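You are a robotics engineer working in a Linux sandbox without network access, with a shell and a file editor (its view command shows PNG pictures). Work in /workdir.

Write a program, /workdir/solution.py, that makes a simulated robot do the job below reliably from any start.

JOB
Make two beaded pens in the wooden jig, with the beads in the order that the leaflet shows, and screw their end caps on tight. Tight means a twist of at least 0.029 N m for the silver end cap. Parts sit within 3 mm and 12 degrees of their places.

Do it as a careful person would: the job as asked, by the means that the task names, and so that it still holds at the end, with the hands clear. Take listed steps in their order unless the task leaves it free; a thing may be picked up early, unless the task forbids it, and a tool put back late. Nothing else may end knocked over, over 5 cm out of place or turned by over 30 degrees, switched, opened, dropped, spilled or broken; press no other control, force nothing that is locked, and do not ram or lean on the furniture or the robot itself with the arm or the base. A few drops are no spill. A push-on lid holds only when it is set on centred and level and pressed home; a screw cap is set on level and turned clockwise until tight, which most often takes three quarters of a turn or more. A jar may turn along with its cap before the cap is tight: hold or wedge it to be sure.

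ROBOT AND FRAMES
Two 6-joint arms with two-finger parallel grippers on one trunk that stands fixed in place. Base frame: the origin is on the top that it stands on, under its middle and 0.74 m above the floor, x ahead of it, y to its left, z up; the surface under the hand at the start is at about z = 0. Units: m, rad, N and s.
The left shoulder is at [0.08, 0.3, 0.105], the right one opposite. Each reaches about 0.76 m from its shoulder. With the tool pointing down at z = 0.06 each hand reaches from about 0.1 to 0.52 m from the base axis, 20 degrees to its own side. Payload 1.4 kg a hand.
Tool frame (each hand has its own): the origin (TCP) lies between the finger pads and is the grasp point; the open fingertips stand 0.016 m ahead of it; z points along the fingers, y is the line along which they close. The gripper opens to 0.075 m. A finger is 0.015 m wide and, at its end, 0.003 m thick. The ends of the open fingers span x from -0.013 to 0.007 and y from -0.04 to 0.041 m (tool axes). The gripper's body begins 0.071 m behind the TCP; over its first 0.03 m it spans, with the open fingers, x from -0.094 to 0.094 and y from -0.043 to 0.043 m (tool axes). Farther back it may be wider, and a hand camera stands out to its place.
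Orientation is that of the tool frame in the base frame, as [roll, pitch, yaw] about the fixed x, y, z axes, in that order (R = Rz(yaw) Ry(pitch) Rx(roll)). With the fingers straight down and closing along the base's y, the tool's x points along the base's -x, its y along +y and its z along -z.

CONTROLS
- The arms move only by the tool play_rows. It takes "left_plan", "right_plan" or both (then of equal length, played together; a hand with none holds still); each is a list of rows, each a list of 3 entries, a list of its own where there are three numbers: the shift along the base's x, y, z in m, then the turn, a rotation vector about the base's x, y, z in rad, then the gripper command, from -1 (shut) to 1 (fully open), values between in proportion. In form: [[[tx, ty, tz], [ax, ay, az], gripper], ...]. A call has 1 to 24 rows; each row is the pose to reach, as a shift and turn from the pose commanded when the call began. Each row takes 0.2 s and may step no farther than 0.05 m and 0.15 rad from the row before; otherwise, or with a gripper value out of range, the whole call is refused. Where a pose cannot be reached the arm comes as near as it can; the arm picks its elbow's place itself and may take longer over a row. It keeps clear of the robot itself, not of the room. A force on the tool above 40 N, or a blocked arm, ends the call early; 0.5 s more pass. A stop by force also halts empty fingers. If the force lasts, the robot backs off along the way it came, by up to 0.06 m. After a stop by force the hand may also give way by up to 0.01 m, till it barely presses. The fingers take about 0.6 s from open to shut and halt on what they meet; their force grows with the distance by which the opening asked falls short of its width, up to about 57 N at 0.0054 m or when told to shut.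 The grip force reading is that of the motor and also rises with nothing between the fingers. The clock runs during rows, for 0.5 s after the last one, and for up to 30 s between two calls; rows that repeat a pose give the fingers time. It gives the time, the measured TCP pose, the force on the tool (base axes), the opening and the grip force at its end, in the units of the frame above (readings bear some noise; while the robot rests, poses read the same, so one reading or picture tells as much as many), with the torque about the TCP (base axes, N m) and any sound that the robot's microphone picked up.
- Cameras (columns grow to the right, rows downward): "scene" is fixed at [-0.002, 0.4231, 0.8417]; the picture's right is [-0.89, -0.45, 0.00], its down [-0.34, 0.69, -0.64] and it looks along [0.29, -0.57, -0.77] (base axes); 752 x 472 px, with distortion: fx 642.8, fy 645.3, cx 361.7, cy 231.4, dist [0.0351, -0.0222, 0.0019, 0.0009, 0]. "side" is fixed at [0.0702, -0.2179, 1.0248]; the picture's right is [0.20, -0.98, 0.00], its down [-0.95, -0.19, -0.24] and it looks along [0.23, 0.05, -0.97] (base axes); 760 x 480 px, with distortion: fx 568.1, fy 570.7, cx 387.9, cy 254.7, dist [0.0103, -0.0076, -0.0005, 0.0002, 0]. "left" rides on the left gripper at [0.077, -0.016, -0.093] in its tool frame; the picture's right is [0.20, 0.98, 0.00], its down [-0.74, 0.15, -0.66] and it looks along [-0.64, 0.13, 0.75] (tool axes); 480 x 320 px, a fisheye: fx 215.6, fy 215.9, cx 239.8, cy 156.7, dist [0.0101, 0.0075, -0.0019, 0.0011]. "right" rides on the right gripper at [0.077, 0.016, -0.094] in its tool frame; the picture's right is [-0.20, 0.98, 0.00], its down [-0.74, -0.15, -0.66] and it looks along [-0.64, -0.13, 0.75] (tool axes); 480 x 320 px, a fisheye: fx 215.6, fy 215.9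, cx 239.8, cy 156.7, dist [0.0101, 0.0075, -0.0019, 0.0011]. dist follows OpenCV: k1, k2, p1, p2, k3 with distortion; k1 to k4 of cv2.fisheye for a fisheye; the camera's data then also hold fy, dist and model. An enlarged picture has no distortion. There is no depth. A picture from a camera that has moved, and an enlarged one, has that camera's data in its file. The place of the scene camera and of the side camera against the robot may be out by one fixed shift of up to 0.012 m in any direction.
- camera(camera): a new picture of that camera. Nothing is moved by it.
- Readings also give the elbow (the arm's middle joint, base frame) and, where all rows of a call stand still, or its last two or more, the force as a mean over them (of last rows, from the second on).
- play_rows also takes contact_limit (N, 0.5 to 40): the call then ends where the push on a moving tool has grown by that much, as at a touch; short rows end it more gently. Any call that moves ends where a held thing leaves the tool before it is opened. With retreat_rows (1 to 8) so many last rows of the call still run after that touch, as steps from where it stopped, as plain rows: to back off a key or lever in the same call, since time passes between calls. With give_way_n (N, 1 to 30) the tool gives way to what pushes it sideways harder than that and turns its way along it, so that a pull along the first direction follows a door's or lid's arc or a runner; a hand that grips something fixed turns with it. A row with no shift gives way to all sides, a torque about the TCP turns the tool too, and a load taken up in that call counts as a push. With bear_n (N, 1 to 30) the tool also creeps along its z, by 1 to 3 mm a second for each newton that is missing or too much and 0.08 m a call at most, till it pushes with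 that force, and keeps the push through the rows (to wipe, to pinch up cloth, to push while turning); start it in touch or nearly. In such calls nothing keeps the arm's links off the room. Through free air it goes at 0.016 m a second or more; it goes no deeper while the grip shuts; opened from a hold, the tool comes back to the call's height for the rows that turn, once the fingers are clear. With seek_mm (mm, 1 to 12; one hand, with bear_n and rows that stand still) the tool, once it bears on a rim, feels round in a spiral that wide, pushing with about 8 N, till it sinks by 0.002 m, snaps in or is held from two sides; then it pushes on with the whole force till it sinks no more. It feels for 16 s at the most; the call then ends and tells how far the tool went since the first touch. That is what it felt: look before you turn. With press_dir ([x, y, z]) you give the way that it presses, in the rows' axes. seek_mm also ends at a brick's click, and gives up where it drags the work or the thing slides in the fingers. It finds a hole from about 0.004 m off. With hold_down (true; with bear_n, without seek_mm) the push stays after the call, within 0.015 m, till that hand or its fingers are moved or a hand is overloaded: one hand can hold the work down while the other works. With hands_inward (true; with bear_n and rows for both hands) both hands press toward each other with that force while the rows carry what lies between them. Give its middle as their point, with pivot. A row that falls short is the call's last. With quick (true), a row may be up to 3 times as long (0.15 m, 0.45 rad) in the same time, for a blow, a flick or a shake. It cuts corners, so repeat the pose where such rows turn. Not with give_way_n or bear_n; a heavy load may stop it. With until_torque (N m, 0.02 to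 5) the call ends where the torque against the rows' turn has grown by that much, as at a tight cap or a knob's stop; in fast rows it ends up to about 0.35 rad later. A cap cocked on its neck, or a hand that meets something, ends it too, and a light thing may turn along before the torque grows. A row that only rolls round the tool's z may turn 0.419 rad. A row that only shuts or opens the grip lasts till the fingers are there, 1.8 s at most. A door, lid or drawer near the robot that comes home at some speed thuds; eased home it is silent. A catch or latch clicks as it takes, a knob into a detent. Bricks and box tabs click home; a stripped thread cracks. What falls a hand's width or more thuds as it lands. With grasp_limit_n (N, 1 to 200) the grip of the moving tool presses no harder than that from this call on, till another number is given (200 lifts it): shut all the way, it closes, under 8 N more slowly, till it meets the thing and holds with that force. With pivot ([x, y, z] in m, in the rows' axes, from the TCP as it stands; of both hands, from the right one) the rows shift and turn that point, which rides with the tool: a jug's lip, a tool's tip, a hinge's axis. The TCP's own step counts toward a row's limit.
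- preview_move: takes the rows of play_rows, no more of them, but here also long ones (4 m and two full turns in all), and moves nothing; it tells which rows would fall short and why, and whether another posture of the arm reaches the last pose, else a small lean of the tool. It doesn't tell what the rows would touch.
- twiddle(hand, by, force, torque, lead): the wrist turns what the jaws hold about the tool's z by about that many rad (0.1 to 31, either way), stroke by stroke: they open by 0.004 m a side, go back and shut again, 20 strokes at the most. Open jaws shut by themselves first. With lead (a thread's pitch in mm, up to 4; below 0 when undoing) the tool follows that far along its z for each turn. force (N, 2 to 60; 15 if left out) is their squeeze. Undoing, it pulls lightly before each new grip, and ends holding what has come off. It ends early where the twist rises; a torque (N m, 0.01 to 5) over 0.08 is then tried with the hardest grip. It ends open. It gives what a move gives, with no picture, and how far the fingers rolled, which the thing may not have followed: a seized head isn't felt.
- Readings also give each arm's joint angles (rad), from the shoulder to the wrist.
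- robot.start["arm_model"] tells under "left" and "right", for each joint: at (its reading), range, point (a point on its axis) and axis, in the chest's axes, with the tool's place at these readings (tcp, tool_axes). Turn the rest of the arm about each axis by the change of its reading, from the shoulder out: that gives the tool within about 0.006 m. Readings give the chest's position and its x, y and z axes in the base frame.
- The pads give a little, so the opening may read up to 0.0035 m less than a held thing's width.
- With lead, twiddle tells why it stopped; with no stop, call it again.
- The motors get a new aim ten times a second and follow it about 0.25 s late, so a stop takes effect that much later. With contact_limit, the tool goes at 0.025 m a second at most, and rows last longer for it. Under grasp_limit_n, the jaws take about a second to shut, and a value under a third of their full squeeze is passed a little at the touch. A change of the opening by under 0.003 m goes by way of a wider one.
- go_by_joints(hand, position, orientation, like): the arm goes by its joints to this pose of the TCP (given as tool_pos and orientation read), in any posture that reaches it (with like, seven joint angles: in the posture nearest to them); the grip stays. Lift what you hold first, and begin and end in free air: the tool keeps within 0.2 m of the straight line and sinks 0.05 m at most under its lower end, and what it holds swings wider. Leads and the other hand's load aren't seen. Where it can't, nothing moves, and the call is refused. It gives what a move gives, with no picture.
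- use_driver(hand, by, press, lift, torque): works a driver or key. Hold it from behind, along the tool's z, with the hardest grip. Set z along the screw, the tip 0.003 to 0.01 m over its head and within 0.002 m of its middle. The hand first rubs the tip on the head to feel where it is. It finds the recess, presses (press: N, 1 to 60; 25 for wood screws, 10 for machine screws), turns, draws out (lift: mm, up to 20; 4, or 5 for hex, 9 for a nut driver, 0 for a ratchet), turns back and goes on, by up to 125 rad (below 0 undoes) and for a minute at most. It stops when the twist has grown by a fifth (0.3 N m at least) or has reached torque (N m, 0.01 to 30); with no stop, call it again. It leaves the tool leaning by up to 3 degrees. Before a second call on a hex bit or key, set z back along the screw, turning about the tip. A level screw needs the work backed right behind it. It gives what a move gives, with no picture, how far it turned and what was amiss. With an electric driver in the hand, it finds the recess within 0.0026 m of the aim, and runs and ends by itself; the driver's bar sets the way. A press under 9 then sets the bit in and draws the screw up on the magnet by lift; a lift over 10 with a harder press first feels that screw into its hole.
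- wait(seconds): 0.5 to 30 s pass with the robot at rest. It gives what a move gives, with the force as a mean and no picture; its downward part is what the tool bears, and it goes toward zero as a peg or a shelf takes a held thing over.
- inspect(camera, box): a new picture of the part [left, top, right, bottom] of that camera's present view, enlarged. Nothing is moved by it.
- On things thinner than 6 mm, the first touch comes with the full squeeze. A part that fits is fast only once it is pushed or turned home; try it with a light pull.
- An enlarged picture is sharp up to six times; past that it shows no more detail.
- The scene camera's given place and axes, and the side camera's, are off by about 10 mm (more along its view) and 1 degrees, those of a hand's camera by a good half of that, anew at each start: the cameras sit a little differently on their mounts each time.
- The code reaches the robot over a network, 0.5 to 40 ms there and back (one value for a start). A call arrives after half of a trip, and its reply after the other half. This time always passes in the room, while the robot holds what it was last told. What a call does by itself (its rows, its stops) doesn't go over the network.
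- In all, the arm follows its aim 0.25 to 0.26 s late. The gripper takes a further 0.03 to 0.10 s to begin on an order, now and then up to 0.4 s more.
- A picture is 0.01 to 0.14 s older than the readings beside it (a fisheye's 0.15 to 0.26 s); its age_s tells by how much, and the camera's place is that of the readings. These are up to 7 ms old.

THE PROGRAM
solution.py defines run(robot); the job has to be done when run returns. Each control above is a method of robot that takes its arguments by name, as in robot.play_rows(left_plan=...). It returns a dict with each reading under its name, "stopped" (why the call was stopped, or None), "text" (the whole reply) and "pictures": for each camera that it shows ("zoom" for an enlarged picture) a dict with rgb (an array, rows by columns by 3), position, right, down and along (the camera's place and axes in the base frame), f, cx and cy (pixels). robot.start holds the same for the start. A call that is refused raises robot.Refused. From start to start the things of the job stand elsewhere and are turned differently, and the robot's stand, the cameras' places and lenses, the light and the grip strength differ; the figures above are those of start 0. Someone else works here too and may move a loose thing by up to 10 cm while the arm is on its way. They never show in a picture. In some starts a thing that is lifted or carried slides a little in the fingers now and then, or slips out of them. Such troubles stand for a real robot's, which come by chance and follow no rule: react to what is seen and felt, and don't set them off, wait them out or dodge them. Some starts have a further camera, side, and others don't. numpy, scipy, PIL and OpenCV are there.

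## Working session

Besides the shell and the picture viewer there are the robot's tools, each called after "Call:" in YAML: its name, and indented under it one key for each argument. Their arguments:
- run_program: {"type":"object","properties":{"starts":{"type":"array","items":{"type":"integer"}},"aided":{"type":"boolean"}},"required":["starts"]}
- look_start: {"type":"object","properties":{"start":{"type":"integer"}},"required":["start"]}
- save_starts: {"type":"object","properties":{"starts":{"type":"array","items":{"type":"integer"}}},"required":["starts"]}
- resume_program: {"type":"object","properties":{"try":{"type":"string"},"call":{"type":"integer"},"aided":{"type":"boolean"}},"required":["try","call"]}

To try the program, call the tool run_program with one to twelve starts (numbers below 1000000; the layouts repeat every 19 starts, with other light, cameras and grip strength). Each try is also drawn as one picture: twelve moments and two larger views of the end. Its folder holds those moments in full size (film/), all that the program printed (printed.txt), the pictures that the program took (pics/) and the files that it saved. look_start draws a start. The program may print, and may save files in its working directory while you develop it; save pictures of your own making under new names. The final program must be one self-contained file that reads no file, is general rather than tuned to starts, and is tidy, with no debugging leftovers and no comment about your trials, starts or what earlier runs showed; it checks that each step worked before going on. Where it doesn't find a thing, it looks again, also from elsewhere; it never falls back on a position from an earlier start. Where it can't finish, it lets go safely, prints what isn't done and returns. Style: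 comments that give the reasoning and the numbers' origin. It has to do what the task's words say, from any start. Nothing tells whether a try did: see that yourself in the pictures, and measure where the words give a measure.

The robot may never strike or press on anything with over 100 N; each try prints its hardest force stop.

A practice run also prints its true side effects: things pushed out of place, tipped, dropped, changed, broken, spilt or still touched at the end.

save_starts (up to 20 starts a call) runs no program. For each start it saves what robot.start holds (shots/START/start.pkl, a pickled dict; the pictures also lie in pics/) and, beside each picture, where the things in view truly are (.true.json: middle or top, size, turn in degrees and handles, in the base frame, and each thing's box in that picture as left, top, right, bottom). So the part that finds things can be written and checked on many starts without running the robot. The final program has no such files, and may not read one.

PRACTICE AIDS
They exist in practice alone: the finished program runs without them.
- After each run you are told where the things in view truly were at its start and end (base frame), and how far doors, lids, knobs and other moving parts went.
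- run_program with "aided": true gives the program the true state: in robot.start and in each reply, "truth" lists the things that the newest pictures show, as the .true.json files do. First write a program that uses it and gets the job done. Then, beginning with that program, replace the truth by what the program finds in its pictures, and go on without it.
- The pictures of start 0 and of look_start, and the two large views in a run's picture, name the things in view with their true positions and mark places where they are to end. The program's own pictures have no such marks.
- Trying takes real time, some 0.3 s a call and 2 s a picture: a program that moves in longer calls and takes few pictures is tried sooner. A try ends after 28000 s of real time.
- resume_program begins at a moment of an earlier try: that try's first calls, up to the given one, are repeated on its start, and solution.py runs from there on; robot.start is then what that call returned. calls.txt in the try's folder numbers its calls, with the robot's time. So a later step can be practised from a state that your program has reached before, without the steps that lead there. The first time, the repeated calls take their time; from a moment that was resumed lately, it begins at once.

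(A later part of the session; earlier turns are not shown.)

```bash
cd /workdir; ls; wc -l src/*.py; cat dev/mk.sh; cat dev/tail.txt
```

```text
__pycache__
dev
pics
runs
shots
solution.py
src
start0
tmp
  162 src/a_geom.py
  328 src/b_arm.py
  198 src/c_shape.py
  161 src/d_calib.py
  153 src/e_scene.py
  116 src/f_space.py
  163 src/g_things.py
  130 src/h_survey.py
  498 src/i_job.py
 1909 total
#!/bin/bash
# dev build: mk.sh [checkpoint] [extra file]
cd /workdir; (cat src/*.py dev/tail.txt; echo "CK='$1'"; [ -n "$2" ] && cat $2) > solution.py; python3 -m py_compile solution.py


# ================= dev harness
import sys, os, pickle, io, traceback, time
sys.path.insert(0, '/workdir/dev')
from rec import Rec, read
ROB = [None]; NFIT = [0]; LOGF = [None]
def log(*a):
    def f(x):
        if isinstance(x, np.ndarray): return '[' + ' '.join('%.1f' % (v * 1000) for v in x.ravel()) + ']'
        if isinstance(x, (float, np.floating)): return '%.3g' % x
        return str(x)
    r = ROB[0]; line = '%d/%ds f%d ' % (r.n + r.base, r.t, NFIT[0]) + ' '.join(map(f, a)) if r else ' '.join(map(f, a))
    if LOGF[0]: LOGF[0].write(line + '\n'); LOGF[0].flush()
    else: print(line)
class Pk(pickle.Pickler):
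    def persistent_id(s, o):
        if isinstance(o, Rec): return 'ROB'
        if o is UP: return 'UP'
        if isinstance(o, (type, Kind)):
            for k, v in globals().items():
                if v is o and (isinstance(o, Kind) or o.__module__ == Job.__module__): return k
class Up(pickle.Unpickler):
    def persistent_load(s, k): return ROB[0] if k == 'ROB' else globals()[k]
View.__getstate__ = lambda s: {k: v for k, v in s.__dict__.items() if k not in ('edges', 'logs')}
def checkpoint(job):
    if ROB[0].robot:
        with open('ck%04d.pkl' % (ROB[0].n + ROB[0].base), 'wb') as f: Pk(f).dump(job)
_fit = Edges.fit
FITS = []
def fit(s, outline, anchor, reach, *a, **k):
    f = _fit(s, outline, anchor, reach, *a, **k); v = s.view
    if getattr(v, 'num', None) is None: v.num = NFIT[0]; NFIT[0] += 1; v.over = v.rgb.copy()
    if len(outline) and (reach < 12 or not getattr(v, 'twice', 0)) and not globals().get('QUIET'):
        z = ((outline[:, :2] - anchor) @ [1, 1j]) * f.scale * np.exp(1j * f.turn); p = np.round(np.c_[z.real, z.imag] + f.pixel).astype(int)
        p = p[v.holds(p)]; v.over[p[:, 1], p[:, 0]] = (0, 255, 0) if f.share > 0.4 else (255, 0, 0)
        cv2.imwrite(FITDIR + '/%03d.jpg' % v.num, v.over[::-1, ::-1, ::-1], [1, 92])
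    return f
View.__getstate__ = lambda s: {k: v for k, v in s.__dict__.items() if k not in ('edges', 'logs', 'over', 'num')}
Edges.fit = fit
_next = Job.next_step
def next_step(s):
    if s.scene.holes: checkpoint(s)
    st = _next(s)
    if st: log('STEP', st[0].__name__, *[getattr(x, 'name', x) for x in st[1] if not isinstance(x, (Pen, Grip))])
    return st
Job.next_step = next_step
def run(robot, ck=None):
    global FITDIR
    ck = ck or CK; FITDIR = 'fit' if not isinstance(robot, Rec) else '/workdir/tmp/fit'; os.makedirs(FITDIR, exist_ok=True)
    ROB[0] = robot if isinstance(robot, Rec) else Rec(robot); ROB[0].t = 0
    if ROB[0].robot: LOGF[0] = open('log.txt', 'w')
    ROB[0].base = int(ck[-8:-4]) - ROB[0].n if ck else 0
    try:
        job = Up(open('/workdir/runs/' + ck, 'rb')).load() if ck else Job(ROB[0])
        ROB[0].job = job
        (DEV if 'DEV' in globals() else Job.do)(job)
    except SystemExit: pass
    except BaseException:
        log(traceback.format_exc()[-1500:])
    log('END')
```

```bash
cd /workdir; cat src/a_geom.py src/b_arm.py
```

```text
"""Make two beaded pens in the jig: blanks, purple, daisy, yellow and pink beads, end caps.

The arms read several degrees wrong and their joints stick, so the program first calibrates
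them against the beads lying on the table, and then fits every part under the eyes of both
hand cameras: one hand carries the part, the other watches from the side.
Lengths are in metres and angles in radians; MM turns millimetres into metres.
"""
import copy
import itertools
from collections import namedtuple
from functools import cached_property

import cv2
import numpy as np
from scipy import ndimage
from scipy.sparse.csgraph import shortest_path
from scipy.spatial import cKDTree
from scipy.spatial.transform import Rotation

MM = 0.001
EX, EY, UP = np.eye(3)


class Trouble(Exception):
    """A step did not work out; the caller tries again or gives the job up."""


class Lost(Trouble):
    """Something is not where it was thought to be; the table has to be looked over again."""


# ---------------------------------------------------------------- geometry

def norm(v):
    return np.linalg.norm(v, axis=-1)


def unit(v):
    return np.asarray(v, float) / (norm(v)[..., None] + 1e-12)


def turn(vector):
    return Rotation.from_rotvec(vector).as_matrix()


def turn_of(matrix):
    return Rotation.from_matrix(matrix).as_rotvec()


def heading(yaw):
    return np.array([np.cos(yaw), np.sin(yaw), 0.0])


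def bearing(v):
    return np.arctan2(v[..., 1], v[..., 0])


def wrap(angle):
    return (angle + np.pi) % (2 * np.pi) - np.pi


def level(v):
    return np.asarray(v) * [1.0, 1.0, 0.0]


def attitude(yaw, tilt, bank=0.0):
    """Tool axes with the fingers leaning by tilt from straight down toward the heading yaw, and sideways by bank."""
    return turn(UP * yaw) @ turn(-EY * tilt) @ np.diag([-1.0, 1.0, -1.0]) @ turn(EX * bank)


def frame_about(axis, toward=EX):
    """Axes whose z is the given one and whose x lies as near to `toward` as it can."""
    z = unit(axis)
    y = np.cross(z, toward)
    y = unit(y if norm(y) > 0.1 else np.cross(z, np.roll(toward, 1)))
    return np.column_stack([np.cross(y, z), y, z])


class Chain:
    """Kinematics of one arm, for one posture or a stack of them."""

    JOINTS = [0, 1, 3, 4, 5, 6]     # of the seven angles that are read, the third is a dummy

    def __init__(self, start, side):
        model = start["arm_model"][side]
        chest, axes = np.array(start["chest position"]), np.array(start["chest axes"])
        self.rest = np.array(model["at"])[self.JOINTS]
        self.low, self.high = np.array(model["range"])[self.JOINTS].T
        self.low[2] = 0.42      # the arm is stretched out at 0.38, and cannot be steered about there
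        self.points = np.array(model["point"])[self.JOINTS] @ axes + chest
        self.axes = unit(np.array(model["axis"])[self.JOINTS] @ axes)
        self.tcp = np.array(model["tcp"]) @ axes + chest
        self.tool = turn(turn_of((np.array(model["tool_axes"]) @ axes).T))
        self.skew = np.array([np.cross(np.eye(3), a) for a in self.axes])
        self.base = level(self.points[0])

    def moved(self, shift, lean):
        """The same arm on a base that is shifted and leans."""
        other, R = copy.copy(self), turn(lean)
        other.points, other.tcp = ((p - self.base) @ R.T + self.base + shift for p in (self.points, self.tcp))
        other.axes, other.tool, other.skew = self.axes @ R.T, R @ self.tool, R @ self.skew @ R.T
        return other

    def forward(self, q):
        """TCP, tool axes, and each joint's place and axis."""
        angle = (np.asarray(q) - self.rest)[..., None, None]
        step = np.eye(3) + np.sin(angle) * self.skew + (1 - np.cos(angle)) * (self.skew @ self.skew)
        R, at = step[..., 0, :, :], np.broadcast_to(self.points[0], np.shape(q)[:-1] + (3,))
        places, axes = [at], [R @ self.axes[0]]
        for j in range(1, 6):
            at = at + R @ (self.points[j] - self.points[j - 1])
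            R = R @ step[..., j, :, :]
            places.append(at)
            axes.append(R @ self.axes[j])
        return at + R @ (self.tcp - self.points[5]), R @ self.tool, np.stack(places, -2), np.stack(axes, -2)

    def pose(self, q):
        return self.forward(q)[:2]

    def jacobian(self, q, point=np.zeros(3)):
        """Pose of a point of the tool, and its shift and turn for each joint."""
        p, R, places, axes = self.forward(q)
        p = p + R @ point
        return p, R, np.concatenate([np.cross(axes, p[..., None, :] - places), axes], -1).swapaxes(-1, -2)

    def solve(self, p, R, low, high, seed=None):
        """Postures between low and high that come nearest to a stack of poses, and which of them get there."""
        p, R = np.reshape(p, (-1, 3)), np.reshape(R, (-1, 3, 3))
        q = np.tile(self.rest if seed is None else seed, (len(p), 1))
        if seed is None:
            # The first joint aims at the wrist; the last makes up the rest of the heading.
            wrist = p + R @ (self.tool.T @ (self.points[5] - self.tcp + 0.055 * UP))
            swing = wrap(bearing(wrist - self.base) - bearing(self.points[5] - self.base))
            roll = wrap(bearing(R[:, :, 1]) - bearing(self.tool[:, 1]) - swing)
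            q[:, 0] += swing * np.sign(self.axes[0, 2])
            q[:, 5] += roll * np.sign(self.axes[5, 2])
        weight, live = np.array([1, 1, 1, 0.1, 0.1, 0.1]), np.arange(len(p))
        q, reached = np.clip(q, low, high), np.zeros(len(p), bool)
        for _ in range(25):
            now, axes, J = self.jacobian(q[live])
            error = np.c_[p[live] - now, turn_of(R[live] @ axes.swapaxes(1, 2))] * weight
            reached[live] = norm(error) < 1e-5
            Jt, free = (J * weight[:, None]).swapaxes(1, 2), True
            for _ in range(2):
                # Joints that the step would take past their ends are left out of it.
                Jt = Jt * free
                step = np.linalg.solve(Jt @ Jt.swapaxes(1, 2) + 1e-5 * np.eye(6), Jt @ error[..., None])[..., 0]
                free = np.where(step > 0, q[live] < high, q[live] > low)[..., None]
            q[live] = np.clip(q[live] + step * 0.4 / np.maximum(np.abs(step).max(1, keepdims=True), 0.4), low, high)
            live = live[np.abs(step).max(1) > 1e-5]
            if not len(live):
                break
        return q, reached

    def gravity(self, q):
        """Gravity's torque on each joint (kg m), for rough masses of upper arm, forearm and hand."""
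        p, R, places, axes = self.forward(q)
        lumps = ((1.3, (places[..., 1, :] + places[..., 2, :]) / 2, 2),
                 (1.0, (places[..., 2, :] + places[..., 3, :]) / 2, 3),
                 (1.0, p + R @ [-0.04, 0.0, -0.14], 6))
        return sum(mass * (np.cross(at[..., None, :] - places, -UP) * axes).sum(-1) * (np.arange(6) < borne)
                   for mass, at, borne in lumps)


# ---------------------------------------------------------------- pictures

class View:
    """One picture of a hand camera, placed by the arm's calibration."""

    def __init__(self, arm, picture):
        self.arm, self.q, self.width = arm, arm.q, arm.width
        self.rgb = np.ascontiguousarray(picture["rgb"])
        self.size = np.array(self.rgb.shape[1::-1])
        self.focal = np.array([picture["f"], picture.get("fy", picture["f"])])
        self.centre = np.array([picture["cx"], picture["cy"]])
        self.fisheye = picture["dist"] if picture.get("model") == "fisheye" else None
        self.place()

    def place(self):
        self.tcp, self.tool = self.arm.pose(self.q)
        self.eye, self.axes = self.arm.camera(self.q)

    @cached_property
    def edges(self):
        return Edges(self)

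    @cached_property
    def logs(self):
        """log(red / green), log(blue / green) and log(green) of each pixel."""
        r, g, b = cv2.split(np.log(cv2.GaussianBlur(self.rgb.astype(np.float32), (0, 0), 0.7) + 4))
        return np.dstack([r - g, b - g, g])

    def tint(self):
        return self.logs - self.arm.wood

    def bend(self, angle):
        k, t = self.fisheye, angle * angle
        return angle * (1 + t * (k[0] + t * (k[1] + t * (k[2] + t * k[3]))))

    def pixel(self, d):
        """Where a direction, given in the camera's axes, shows."""
        if self.fisheye is None:
            return d[..., :2] / np.maximum(d[..., 2:], 1e-6) * self.focal + self.centre
        off = norm(d[..., :2])[..., None] + 1e-12
        return d[..., :2] / off * self.bend(np.arctan2(off, d[..., 2:])) * self.focal + self.centre

    def project(self, points):
        return self.pixel((np.asarray(points) - self.eye) @ self.axes)

    def direction(self, pixels):
        """The direction of pixels in the camera's axes."""
        xy = (np.asarray(pixels, float) - self.centre) / self.focal
        if self.fisheye is None:
            return unit(np.concatenate([xy, np.ones_like(xy[..., :1])], -1))
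        angle = bent = norm(xy)[..., None] + 1e-12
        for _ in range(6):
            angle = angle * bent / self.bend(angle)
        return np.concatenate([xy / bent * np.sin(angle), np.cos(angle)], -1)

    def ray(self, pixels):
        return self.direction(pixels) @ self.axes.T

    def on_plane(self, pixels, height):
        ray = self.ray(pixels)
        return self.eye + ray * (height - self.eye[2]) / np.minimum(ray[..., 2:], -1e-3)

    def holds(self, pixels, border=1):
        return ((pixels >= border) & (pixels <= self.size - 1 - border)).all(-1)

    def sample(self, image, pixels):
        pixels = np.asarray(pixels, np.float32)
        flat = pixels if pixels.ndim == 3 else pixels[None]
        out = cv2.remap(image, flat, None, cv2.INTER_LINEAR, borderMode=cv2.BORDER_REPLICATE)
        return out if pixels.ndim == 3 else out[0]


# ---------------------------------------------------------------- the arms

OPEN = 0.075
ROW_SHIFT, ROW_TURN = 0.045, 0.14       # a little under the limits of one row
ROWS_PER_CALL = 20                      # keeps a call's whole turn under half a circle
PLAY = np.array([2.5, 0.4, 0.2, 0.4, 1.3, 0.4]) / 1000      # each link trails its motor by so much
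FRICTION = np.array([4, 8, 5.5, 4.5, 4.5, 4.5]) / 1000      # and each motor its command
FEW_JOINTS = [list(c) for count in (1, 2, 3) for c in itertools.combinations(range(5), count)]


class Arm:
    """One arm. Postures named q are the motors' readings less their play; `true` corrects them."""

    def __init__(self, rig, side):
        self.rig, self.side = rig, side
        start = rig.robot.start
        self.chain = Chain(start, side)
        self.q = self.chain.rest
        self.note(start)
        self.aim, self.jaws = self.q, 1.0
        p, R = self.chain.pose(self.q)
        picture = start["pictures"][side]
        axes = np.column_stack([picture["right"], picture["down"], picture["along"]])
        self.mount = R.T @ (np.array(picture["position"]) - p), turn(turn_of(R.T @ axes))
        self.correct(np.zeros(24))
        self.wide = View(self, picture)
        self.lag = np.array([-FRICTION, FRICTION])
        self.wood = None        # the table's colour to this camera
        self.clear = None       # the pixels of its wide picture that the open hand leaves free
        self.grip = None
        self.barred = []        # postures that the robot would not let it take

    def correct(self, errors):
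        """Take on the joints' offsets and flex under gravity, and the shift and turn of camera and base."""
        self.errors, self.offset, self.flex = errors, errors[:6], errors[6:12]
        self.lens, self.lens_axes = self.mount[0] + errors[12:15], turn(errors[15:18]) @ self.mount[1]
        self.model = self.chain.moved(errors[18:21], errors[21:])

    def note(self, reply):
        """Fuse the joint angles (rounded to 1 mrad) with the pose (0.1 mm and 0.8 mrad of noise)."""
        q = np.array(reply[self.side + "_joint angles"])[Chain.JOINTS]
        p, R, J = self.chain.jacobian(q)
        read = Rotation.from_euler("xyz", reply[self.side + "_orientation"]).as_matrix()
        weight = 1 / np.repeat([0.1 * MM, 0.0008], 3)
        miss = np.r_[reply[self.side + "_tool_pos"] - p, turn_of(read @ R.T)] * weight
        self.motors = q + np.linalg.lstsq(np.r_[J * weight[:, None], np.eye(6) / 0.00035],
                                          np.r_[miss, np.zeros(6)], rcond=None)[0]
        self.q = np.clip(self.q, self.motors - PLAY, self.motors + PLAY)
        self.width = reply[self.side + "_gripper_width"]
        self.force = np.array(reply[self.side + "_contact_force"])

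    def true(self, q):
        return q + self.offset + self.flex * self.chain.gravity(q)

    def reading(self, true):
        """What the motors read in a true posture."""
        q = true - self.offset
        return q - self.flex * self.chain.gravity(q - self.flex * self.chain.gravity(q))

    def pose(self, q=None):
        return self.model.pose(self.true(self.q if q is None else q))

    def postures(self, p, R, near=None):
        """Postures for a stack of true poses, and which of them can be taken."""
        low, high = self.chain.low + 0.03, self.chain.high - 0.03
        error = self.true(self.chain.rest) - self.chain.rest
        true, reached = self.model.solve(p, R, low + error, high + error, None if near is None else self.true(near))
        return np.clip(self.reading(true), low - 0.02, high + 0.02), reached & (self.leeway(self.reading(true)) > 0.01)

    def leeway(self, q):
        return np.minimum(q - self.chain.low, self.chain.high - q).min(-1)

    def camera(self, q=None):
        p, R = self.pose(q)
        return p + R @ self.lens, R @ self.lens_axes

    def look(self):
        self.rig.settle()
        return View(self, self.rig.robot.camera(camera=self.side)["pictures"][self.side])

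    def enlarge(self, centre, half):
        """An enlarged picture about a pixel of the wide one."""
        self.rig.settle()
        centre = np.clip(np.round(centre), half, self.wide.size - half)
        box = [int(v) for v in np.r_[centre - half, centre + half]]
        return View(self, self.rig.robot.inspect(camera=self.side, box=box)["pictures"]["zoom"])

    def zoom(self, point, radius):
        """An enlarged picture of what lies within radius of the point; 80 px give the full detail."""
        eye, axes = self.camera()
        half = np.clip(self.wide.focal[0] * radius / norm(point - eye), 40, 150)
        return self.enlarge(self.wide.pixel((point - eye) @ axes), int(half))

    def rows_to(self, waypoints):
        """Postures from the present aim through the waypoints, a row apart."""
        rows, last = [], self.aim
        for q in waypoints:
            for count in itertools.count(1):
                steps = np.linspace(last, q, count + 1)
                p, R = self.chain.pose(steps)
                if norm(np.diff(p, axis=0)).max() < ROW_SHIFT and \
                        norm(turn_of(R[1:] @ R[:-1].swapaxes(1, 2))).max() < ROW_TURN:
                    break
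            rows, last = rows + list(steps[1:]), q
        return rows

    def plan(self, rows):
        """Postures as rows for the robot."""
        p0, R0 = self.chain.pose(self.aim)
        return [[(p - p0).tolist(), turn_of(R @ R0.T).tolist(), self.jaws] for p, R in zip(*self.chain.pose(np.array(rows)))]

    def may(self, waypoints):
        """Whether the robot, which keeps its own distance from itself, would let the arm go this way."""
        rows = self.rows_to(waypoints)
        plan = self.plan(rows[::-1][::1 + len(rows) // 24][::-1])
        try:
            reply = self.rig.robot.preview_move(**{self.side + "_plan": plan})["text"]
        except self.rig.robot.Refused:
            return True
        log("may", reply[:200]) if "fall short" in reply else None
        return "would meet" not in reply

    def astray(self):
        """Whether it is farther from its aim than friction and its weight explain."""
        (p, aimed), (R, wanted) = self.chain.pose(np.array([self.motors, self.aim]))
        return norm(p - aimed) > 25 * MM or norm(turn_of(R @ wanted.T)) > 0.12

    def follow(self, path, **options):
        """Move through postures, each command led by as much as its joint will trail it."""
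        path = np.asarray(path)
        step = np.diff(np.r_[[self.q], path], axis=0)
        lead = np.clip(step / 0.001, -1, 1) * (np.ptp(self.lag, axis=0) / 2 + PLAY) + self.lag.mean(0)
        stopped = self.rig.play({self: path + lead}, **options)
        if self.grip and self.width < 4 * MM:
            self.grip = None
            raise Lost("the load has slipped out of the fingers")
        return stopped

    def line(self, goal, attitude=None, point=np.zeros(3), pace=12 * MM, **options):
        """Move a point of the tool straight to the goal, by about `pace` a row."""
        p, R = self.pose()
        start, swing = p + R @ point, np.zeros(3) if attitude is None else turn_of(attitude @ R.T)
        count = int(max(norm(goal - start) / pace, norm(swing) / 0.1)) + 1
        share = np.arange(1, count + 1)[:, None] / count
        axes = turn(share * swing) @ R
        return self.follow(self.postures(start + share * (goal - start) - axes @ point, axes, self.q)[0], **options)

    def shift(self, by, **options):
        return self.line(self.pose()[0] + by, **options)

    def step(self, change):
        """Turn some joints by a little; the others are commanded to the middle of their dead band."""
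        before, moved = self.motors, change != 0
        way = (change > 0).astype(int), np.arange(6)
        aim = np.where(moved, self.q + change + np.sign(change) * PLAY + self.lag[way], before + self.lag.mean(0))
        self.rig.play({self: [aim]})
        return aim - self.motors, self.motors - before

    def nudge(self, point, goal, across, upright, tries=7):
        """Bring a point of the tool to the goal within the given distances.

        A joint that is moved at all lands about 1.2 mrad off, so each step moves as few as will do.
        """
        unit_miss = np.array([across, across, upright, 0.03, 0.03, 0.03])
        for _ in range(tries):
            p, _, J = self.model.jacobian(self.true(self.q), point)
            miss, J = np.r_[goal - p, 0, 0, 0] / unit_miss, J / unit_miss[:, None]
            if norm(miss[:2]) < 1 and abs(miss[2]) < 1:
                return
            options = []
            for joints in FEW_JOINTS + [list(range(6))]:
                change = np.zeros(6)
                change[joints] = np.linalg.lstsq(J[:, joints], miss, rcond=None)[0]
                options.append((norm(miss - J @ change) ** 2 + (J[:3, joints] ** 2).sum() * 0.0012 ** 2, change))
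            change = min(options, key=lambda option: option[0])[1]
            trailed, crept = self.step(change)
            for j in range(6):
                if change[j]:
                    way = int(change[j] > 0)
                    self.lag[way, j] += 0.15 * (np.clip(trailed[j], -0.02, 0.02) - self.lag[way, j])
                elif abs(crept[j]) > 0.001:
                    self.lag[:, j] -= 0.15 * np.clip(crept[j], -0.01, 0.01)

    def dip_line(self, point):
        """How a point of the tool moves for each metre that the shoulder alone lowers it, and the joint's turn."""
        way = self.model.jacobian(self.true(self.q), point)[2][:3, 1]
        return -way / way[2], -1 / way[2]

    def dip(self, point, depth):
        """Lower the tool by the shoulder alone, which strays least."""
        self.step(np.eye(6)[1] * depth * self.dip_line(point)[1])

    def set_jaws(self, width):
        """Have the fingers go to this opening with the next move."""
        self.jaws = float(np.clip(2 * width / OPEN - 1, -1, 1))

    def open(self, width):
        self.set_jaws(width)
        self.rig.play({self: [self.aim]})

    def shut(self, force):
        self.jaws = -1.0
        self.rig.play({self: [self.aim]}, grasp_limit_n=force)

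    def anchor(self):
        """Rows count from the commanded pose, which no reading tells; going by joints sets it."""
        p, R = self.chain.pose(self.motors)
        self.aim = self.motors
        try:
            self.rig.note(self.rig.robot.go_by_joints(
                hand=self.side, position=p.tolist(), orientation=Rotation.from_matrix(R).as_euler("xyz").tolist()))
        except self.rig.robot.Refused:
            pass


class Rig:
    """Both arms and the calls that move them."""

    def __init__(self, robot):
        self.robot = robot
        self.arms = [Arm(self, side) for side in ("left", "right")]
        self.still = True

    def other(self, arm):
        return self.arms[arm is self.arms[0]]

    def note(self, reply):
        for arm in self.arms:
            arm.note(reply)
        self.still = False
        return reply

    def settle(self):
        """A picture is up to 0.26 s old, and the arm is only just at rest when a move ends."""
        if not self.still:
            self.note(self.robot.wait(seconds=0.5))
            self.still = True

    def play(self, plans, **options):
        """Move each arm through its waypoints. Returns why it was stopped, or None."""
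        plans = {arm: arm.rows_to(waypoints) for arm, waypoints in plans.items()}
        length = max(map(len, plans.values()))
        for first in range(0, length, ROWS_PER_CALL):
            call = {}
            for arm, rows in plans.items():
                rows = (rows + rows[-1:] * (length - len(rows)))[first:first + ROWS_PER_CALL]
                call[arm.side + "_plan"], arm.aim = arm.plan(rows), rows[-1]
            reply = self.note(self.robot.play_rows(**call, **options))
            if reply["stopped"] or any(arm.astray() for arm in plans):
                log("ASTRAY", reply["stopped"], *[(arm.aim - arm.motors) for arm in plans])
                for arm in plans:
                    arm.anchor()
                return reply["stopped"] or "it fell short"
        return None
```

```bash
cd /workdir; cat src/c_shape.py src/d_calib.py
```

```text
# ---------------------------------------------------------------- shapes and their outlines

def ring(radius, height, count=48):
    angle = np.arange(count) * 2 * np.pi / count
    return np.column_stack([radius * np.cos(angle), radius * np.sin(angle), np.full(count, height)])


class Kind:
    """A kind of small part: a body of revolution about its bore, measured in pictures (mm)."""

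    def __init__(self, name, profile, colour=None):
        self.name, self.colour = name, colour
        profile = np.array(profile) * MM
        self.body = np.concatenate([ring(r, z) for r, z in profile])
        self.radius, self.height = profile[:, 0].max(), np.ptp(profile[:, 1])
        self.ends = profile[[0, -1]]


def bulge(diameter, height, end):
    """Profile of a bead whose side is an arc from end face to end face."""
    sag = (diameter - end) / 2
    arc = (height ** 2 / 4 + sag ** 2) / (2 * sag)
    return [(diameter / 2 - arc + np.sqrt(arc ** 2 - z ** 2), z) for z in np.linspace(-height / 2, height / 2, 13)]


# Colours are log(red / green) and log(blue / green) less those of the table, which cancels a camera's cast.
GREY, BOARD, JIG_WOOD = (-0.12, 0.24), (-0.28, 0.24), (0.10, -0.20)
PURPLE = Kind("purple bead", bulge(18, 14.8, 9.2), (0.08, 0.95))
DAISY = Kind("daisy bead", bulge(20.9, 17.8, 10.3))
YELLOW = Kind("yellow bead", bulge(15, 14.1, 12.6), (0.02, -0.85))
PINK = Kind("pink bead", bulge(15.9, 12.6, 9.3), (0.52, 0.62))
CAP = Kind("end cap", [(6.4, -6.5), (6.3, 3.0), (5.3, 5.1), (3.2, 6.0), (0.1, 6.5)])
BEADS = (PURPLE, DAISY, YELLOW, PINK)       # the leaflet's order, from the barrel up
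BORE, CHAMFER = 2 * MM, 1.0 * MM            # a bore's radius, and how far down its straight part begins

# A blank from its point up: a cone, a six-sided barrel 11 mm across the flats, and the rod for the beads.
SHOULDER, BARREL_TOP, PEN_LENGTH, ROD = 13 * MM, 88 * MM, 153 * MM, 1.5 * MM
BARREL, HOLE = 6.2 * MM, 6.8 * MM           # to the corners
SEAT = 5 * MM                               # the height of the point in the rack and in the jig

# A finger as two convex pieces, in tool axes, with y counted outward from the face of its pad.
PAD_CORNER = np.array([7, 0, 15]) * MM
FINGER_TIP = np.array([(7, 0, 15), (-4.5, 0, 15), (-20, 0, -2), (7, 0, -12), (7, 1, 15.6), (7, 2.2, 16),
                       (7, 3.3, 15.4), (-4.5, 2.3, 15.4), (7, 9, -12), (-24, 4, -6)]) * MM
FINGER_ROOT = np.array([(7, 0, -12), (7, 9, -12), (-20, 0, -2), (-24, 4, -6), (-53, 0, -36), (-53, 12, -36),
                        (7, 0, -60), (7, 38, -50), (-100, 0, -58), (-100, 20, -58)]) * MM


def on_finger(points, side, width):
    return points * [1, side, 1] + EY * side * width / 2


def hull(pixels):
    return cv2.convexHull(np.asarray(pixels, np.float32))[:, 0].astype(float)


def trace(corners, closed=True, step=3.0):
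    """An outline: rows of x, y and the normal, evenly along a line; outward for a hull."""
    corners = np.r_[corners, corners[:1]] if closed else corners
    legs = np.diff(corners, axis=0)
    run = np.r_[0, np.cumsum(norm(legs))]
    at = np.arange(step / 2, run[-1], step)
    leg = np.searchsorted(run, at) - 1
    along = unit(legs[leg])
    return np.c_[corners[leg] + along * (at - run[leg])[:, None], along[:, 1], -along[:, 0]]


def outside(outline, covers, margin=3.0):
    """The part of an outline that none of the convex covers hides."""
    for corners in covers:
        along = unit(np.roll(corners, -1, 0) - corners)
        normal = np.c_[along[:, 1], -along[:, 0]]
        outline = outline[(outline[:, :2] @ normal.T - (corners * normal).sum(1)).max(1) > margin]
    return outline


def finger_covers(view, tcp, tool, width, sides=(-1, 1)):
    return [hull(view.project(tcp + on_finger(piece, side, width) @ tool.T))
            for side in sides for piece in (FINGER_TIP, FINGER_ROOT)]


def part_outline(view, kind, centre, axis=UP, mouth=True):
    """The silhouette of a part and, if an open end faces the camera, the mouth of its bore."""
    axes = frame_about(axis)
    outline = trace(hull(view.project(centre + kind.body @ axes.T)))
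    facing = unit(view.eye - centre) @ axis
    if mouth and (facing < -0.25 or facing > 0.25 and kind is not CAP):
        circle = ring(BORE, np.sign(facing) * (kind.height / 2 - CHAMFER))
        outline = np.r_[outline, trace(hull(view.project(centre + circle @ axes.T)))]
    return outline


def shaft_outline(view, low, high, ends=(False, False)):
    """The two sides of a prism between two rings of points, and those of its ends that are free."""
    rings = [view.project(points) for points in (low, high)]
    middles = [pixels.mean(0) for pixels in rings]
    outline = trace(hull(np.concatenate(rings)))
    along = outline[:, 2:] @ unit(middles[1] - middles[0])
    return outline[(np.abs(along) < 0.12) | (along < 0) & ends[0] | (along > 0) & ends[1]]


class Edges:
    """The edges of a picture, and the fitting of outlines to them."""

    BINS = 16
    FAINT = 0.008       # a relative slope of brightness (per px) a little above the wood's grain

    def __init__(self, view):
        self.view = view
        image = cv2.GaussianBlur(view.rgb.astype(np.float32), (0, 0), 1.4)
        light = cv2.blur(image, (41, 41)) + 20
        gx, gy = (cv2.Sobel(image, -1, *order, scale=1 / 8) / light for order in ((1, 0), (0, 1)))
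        a, b = (gx * gx - gy * gy).mean(2), 2 * (gx * gy).mean(2)
        slope, angle = np.sqrt(np.hypot(a, b)), np.arctan2(b, a) / 2
        normal = np.dstack([np.cos(angle), np.sin(angle)])
        normal *= np.where(normal[..., 0] * gx.sum(2) + normal[..., 1] * gy.sum(2) < 0, -1, 1)[..., None]
        grid = np.dstack(np.meshgrid(*map(np.arange, view.size)))
        ahead, behind = view.sample(slope, grid + normal), view.sample(slope, grid - normal)
        crest = (slope > ahead) & (slope >= behind) & (slope > self.FAINT / 2)
        slope, ahead, behind = slope[crest], ahead[crest], behind[crest]
        self.cells, self.normals = grid[crest], normal[crest]
        self.points = self.cells + self.normals * ((ahead - behind) / (4 * slope - 2 * ahead - 2 * behind))[:, None]
        self.weights = slope ** 2 / (slope ** 2 + self.FAINT ** 2)
        self.tree = cKDTree(np.c_[self.points, 6 * self.normals])
        self.maps = {}

    def map(self, index, dark):
        """How near each pixel is to an edge with the given normal."""
        key = (index % (self.BINS if dark else self.BINS // 2), dark)
        if key not in self.maps:
            agree = self.normals @ heading(index * 2 * np.pi / self.BINS)[:2]
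            image = np.zeros(self.view.size[::-1], np.float32)
            image[self.cells[:, 1], self.cells[:, 0]] = \
                self.weights * np.clip(((agree if dark else np.abs(agree)) - 0.88) / 0.07, 0, 1)
            self.maps[key] = cv2.GaussianBlur(cv2.dilate(image, np.ones((3, 3))), (0, 0), 0.9)
        return self.maps[key]

    def votes(self, outline, reach, dark):
        """The share of the outline that lies on edges, for each shift up to reach."""
        total = np.zeros((2 * reach + 1, 2 * reach + 1), np.float32)
        bins = np.round(bearing(outline[:, 2:]) * self.BINS / (2 * np.pi)).astype(int)
        for (x, y), index in zip(np.round(outline[:, :2]).astype(int) - reach, bins):
            patch = self.map(index, dark)[max(y, 0):max(y + len(total), 0), max(x, 0):max(x + len(total), 0)]
            total[max(-y, 0):, max(-x, 0):][:patch.shape[0], :patch.shape[1]] += patch
        return total / len(outline)

    def nearest(self, outline, dark):
        """For each point of an outline, how far along its normal the nearest like edge is, and its weight."""
        found = [self.tree.query(outline * [1, 1, 6 * sign, 6 * sign]) for sign in ((1,) if dark else (1, -1))]
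        index = np.choose(np.argmin([f[0] for f in found], 0), [f[1] for f in found])
        gap = self.points[index] - outline[:, :2]
        agree = np.abs((self.normals[index] * outline[:, 2:]).sum(1))
        return (gap * outline[:, 2:]).sum(1), self.weights[index] * (agree > 0.9) * (norm(gap) < 4)

    def fit(self, outline, anchor, reach, grow=0.0, swing=0.0, dark=False):
        """Shift the outline onto the edges, scaling and turning it about the anchor within grow and swing.

        With dark, the inside has to be the darker side. Returns the anchor's new place, the scale,
        the turn, and the share of the outline that was found (0 to 1).
        """
        outline = outline[self.view.holds(outline[:, :2], 3)]
        if len(outline) < 8 or len(self.points) < 8:
            return Fit(anchor, 1.0, 0.0, 0.0)
        spot, normal = (outline[:, :2] - anchor) @ [1, 1j], outline[:, 2:] @ [1, 1j]
        extent, reach = np.abs(spot).max(), int(reach)

        def placed(shift, warp):
            rows = np.c_[spot * np.exp(warp) + shift, normal * np.exp(1j * warp.imag)]
            return rows.view(float) + np.r_[anchor, 0, 0]

        def tried(limit):
            return np.linspace(-limit, limit, 1 + 2 * int(limit * extent / 3 + 0.7)) * (limit * extent > 0.9)

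        lure = 1 - 0.12 * (np.hypot(*np.mgrid[-reach:reach + 1, -reach:reach + 1]) / reach) ** 2
        best = -1
        for option in (tried(grow)[:, None] + 1j * tried(swing)).ravel():
            votes = self.votes(placed(0, option)[::1 + len(spot) // 150], reach, dark) * lure
            if votes.max() > best:
                y, x = np.unravel_index(votes.argmax(), votes.shape)
                best, warp, shift = votes.max(), option, x - reach + 1j * (y - reach)
        firmness = np.diag([0.05, 0.05, 1 / (grow + 1e-5) ** 2, 1 / (swing + 1e-5) ** 2])
        for slack in (2.0, 1.5, 1.0, 0.8, 0.8):
            now = placed(shift, warp)
            gap, weight = self.nearest(now, dark)
            weight = weight / (1 + (gap / slack) ** 2)
            lever = spot * np.conj(normal)
            J = np.c_[now[:, 2:], lever.real, -lever.imag]
            step = np.linalg.solve(J.T * weight @ J + firmness,
                                   J.T @ (weight * gap) - firmness @ [0, 0, warp.real, warp.imag])
            shift, warp = shift + step[0] + 1j * step[1], warp + step[2] + 1j * step[3]
        gap, weight = self.nearest(placed(shift, warp), dark)
        return Fit(anchor + [shift.real, shift.imag], np.exp(warp.real), warp.imag,
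                   np.mean(weight * np.exp(-(gap / 1.5) ** 2)))


Fit = namedtuple("Fit", "pixel scale turn share")


# ---------------------------------------------------------------- calibration

BOARD_TOP = 10 * MM
Sighting = namedtuple("Sighting", "view direction spread")      # in the camera's axes; spread in rad


def wood_colour(views):
    """The table's colour as this camera renders it: the median of all brownish pixels."""
    logs = np.concatenate([view.logs[:150:3, 60:-60:3].reshape(-1, 3) for view in views])
    brown = (logs[:, 0] > 0.03) & (logs[:, 0] - logs[:, 1] > 0.3) & (logs[:, 1] > -0.7)
    return np.median(logs[brown], 0)


def like(tint, colour, spread):
    """How near each pixel's colour is to the given one, from 0 to 1."""
    return np.exp(-0.5 * ((tint[..., 0] - colour[0]) ** 2 + (tint[..., 1] - colour[1]) ** 2) / spread ** 2)


def bare(tint):
    """Pixels that show the table or a bead board."""
    red, blue, light = np.moveaxis(tint, -1, 0)
    wood = (np.abs(red + 0.5 * blue) < 0.06) & (blue > -0.14) & (blue < 0.12)
    return (wood | (like(tint, BOARD, 0.07) > 0.5) & (red < -0.21)) & (light > -1.0)


def share_of(tint, colour):
    """How much of each pixel is of a strong colour, whatever dull colour it is blended with."""
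    red, blue = tint[..., 0], tint[..., 1]
    along = (red * colour[0] + blue * colour[1]) / (colour[0] ** 2 + colour[1] ** 2)
    across = (red * colour[1] - blue * colour[0]) / np.hypot(*colour)
    return along * (np.abs(across) < 0.1 + 0.16 * along) * (tint[..., 2] > -1.9)


def coloured_beads(view, kind):
    """Pixels of the round patches of a bead's colour and size that have the table round them."""
    tint = view.tint()
    share, table = share_of(tint, kind.colour), bare(tint)
    count, labels, stats, centres = cv2.connectedComponentsWithStats((share > 0.5).astype(np.uint8))
    found = []
    for label in range(1, count):
        if stats[label, 4] < 12 or not view.holds(centres[label], stats[label, 2:4].max() / 2 + 2):
            continue
        patch = np.zeros_like(labels, np.uint8)
        cv2.fillConvexPoly(patch, hull(np.argwhere(labels == label)[:, ::-1]).astype(int), 1)
        pixels = np.argwhere(patch)[:, ::-1]
        centre = pixels.mean(0)
        expected = hull(view.project(view.on_plane(centre, kind.height / 2) + kind.body))
        thin, long = np.sqrt(np.linalg.eigvalsh(np.cov(pixels.T)))
        round_it = cv2.dilate(patch, np.ones((11, 11))) > cv2.dilate(patch, np.ones((5, 5)))
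        if 0.55 < len(pixels) / (cv2.contourArea(expected.astype(np.float32)) + 1e-6) < 1.7 and long < 1.45 * thin \
                and share[labels == label].max() > 0.78 and table[round_it].mean() > 0.4:
            found.append(centre)
    return found


def fingertip(view, side, reach):
    """Where the corner of a finger's pad shows in its own hand's camera."""
    corner = view.project(view.tcp + view.tool @ on_finger(PAD_CORNER, side, view.width))
    outline = trace(finger_covers(view, view.tcp, view.tool, view.width, [side])[0], step=1.5)
    return view.edges.fit(outline[norm(outline[:, :2] - corner) < 40], corner, reach, swing=0.1, dark=True)


def robust_fit(misses, start, centre, spread, slack, rounds):
    """Gauss-Newton with Cauchy's weights on pairs of misses, each value held near its centre by its spread."""
    x = start.copy()
    for _ in range(rounds):
        miss = misses(x)
        J = np.array([(misses(x + step) - miss).ravel() for step in np.diag(spread * 1e-4)]).T * 1e4
        weight = np.repeat(1 / (1 + (norm(miss) / (3 * slack)) ** 2), 2) / slack
        x -= spread * np.linalg.solve(J.T * weight @ J + np.eye(len(x)),
                                      J.T @ (weight * miss.ravel()) + (x - centre) / spread)
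    misses(x)
    return x


class Calibration:
    """Bundle adjustment of both arms' errors against things that are seen from several postures."""

    SPREAD = np.r_[0.012, 0.015, 0.012, 0.04, 0.035, 0.035,     # joint offsets: 2 to 6 degrees, most in the wrist
                   1e-6, 0.015, 0.015, 0.05, 0.03, 1e-6,        # flex per kg m
                   [0.006] * 3, [0.01] * 3,                     # the camera's shift and turn
                   0.012, 0.004, 0.004, 0.008, 0.015, 1e-6]     # the base's shift and lean

    def __init__(self, rig):
        self.arms = rig.arms
        self.tips = []      # (point in the tool's axes, sighting)

    def solve(self, marks, slack=1.0, rounds=3):
        """Fit the arms and the places of the marks: things with a centre, sightings and a known height."""
        groups = []
        for arm in self.arms:
            seen = [(i, s) for i, mark in enumerate(marks) for s in mark.sightings if s.view.arm is arm]
            tips = [(point, s) for point, s in self.tips if s.view.arm is arm]
            both = [s for _, s in seen + tips]
            groups.append((np.array([i for i, _ in seen], int), np.reshape([s.view.q for _, s in seen], (-1, 6)),
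                           np.reshape([point for point, _ in tips], (-1, 3)),
                           np.reshape([s.direction for s in both], (-1, 3)), np.array([s.spread for s in both])))
        cameras = {}

        def misses(x):
            centres, out = x[48:].reshape(-1, 3), []
            for arm, errors, (index, q, tips, directions, spreads) in zip(self.arms, x[:48].reshape(2, 24), groups):
                if cameras.get(arm, [None])[0] != errors.tobytes():
                    arm.correct(errors.copy())
                    # The fingertips are read only some millimetres wrong in the starting posture.
                    home = (arm.pose(arm.chain.rest)[0] - arm.chain.tcp)[:2] / (5 * MM)
                    cameras[arm] = errors.tobytes(), *arm.camera(q), home
                _, eye, axes, home = cameras[arm]
                towards = np.r_[np.einsum("ni,nij->nj", centres[index] - eye, axes), (tips - arm.lens) @ arm.lens_axes]
                out += [(unit(towards) - directions)[:, :2] / spreads[:, None], [home]]
            return np.concatenate(out)

        heights = [mark.expected_height() for mark in marks]
        x = robust_fit(misses, np.concatenate([arm.errors for arm in self.arms] + [mark.centre for mark in marks]),
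                       np.concatenate([np.zeros(48)] + [[*m.centre[:2], z] for m, (z, _) in zip(marks, heights)]),
                       np.concatenate([self.SPREAD] * 2 + [[0.1, 0.1, leeway] for _, leeway in heights]), slack, rounds)
        for mark, centre in zip(marks, x[48:].reshape(-1, 3)):
            mark.centre = centre


class Part:
    """A bead or cap as far as it is known."""

    def __init__(self, kind, centre, sightings=(), axis=UP):
        self.kind, self.centre, self.sightings = kind, centre, list(sightings)
        self.axis, self.floor = axis, None
        self.failed = []        # attitudes in which a hand did not get it

    def rest(self):
        """How high its middle is above what it rests on."""
        return -(self.kind.body @ frame_about(self.axis)[2]).min()

    def points(self):
        return self.centre + self.kind.body[::5] @ frame_about(self.axis).T

    def expected_height(self):
        """The height of its middle, and how far that may be off."""
        if self.floor is None:
            return self.kind.height / 2 + BOARD_TOP / 3, 5 * MM
        return self.floor + self.kind.height / 2, 0.5 * MM


def gather(kind, sightings, radius):
    """Group sightings by where their rays come down: the fullest group first, one sighting a view."""
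    parts, height = [], kind.height / 2 + BOARD_TOP / 3
    while len(sightings) > 1:
        eyes = np.array([s.view.eye for s in sightings])
        rays = np.array([s.view.axes @ s.direction for s in sightings])
        spots = eyes + rays * ((height - eyes[:, 2]) / rays[:, 2])[:, None]
        apart = norm(np.cross(spots[:, None] - eyes, rays))
        weight = np.exp(-(apart / radius) ** 2)
        best = weight.sum(1).argmax()
        members = {id(sightings[i].view): i for i in np.argsort(-apart[best]) if apart[best, i] < 1.5 * radius}
        members = list(members.values())
        if len(members) < 2:
            break
        parts.append(Part(kind, np.median(spots[members], 0), [sightings[i] for i in members]))
        sightings = [s for i, s in enumerate(sightings) if i not in members]
    return parts
```

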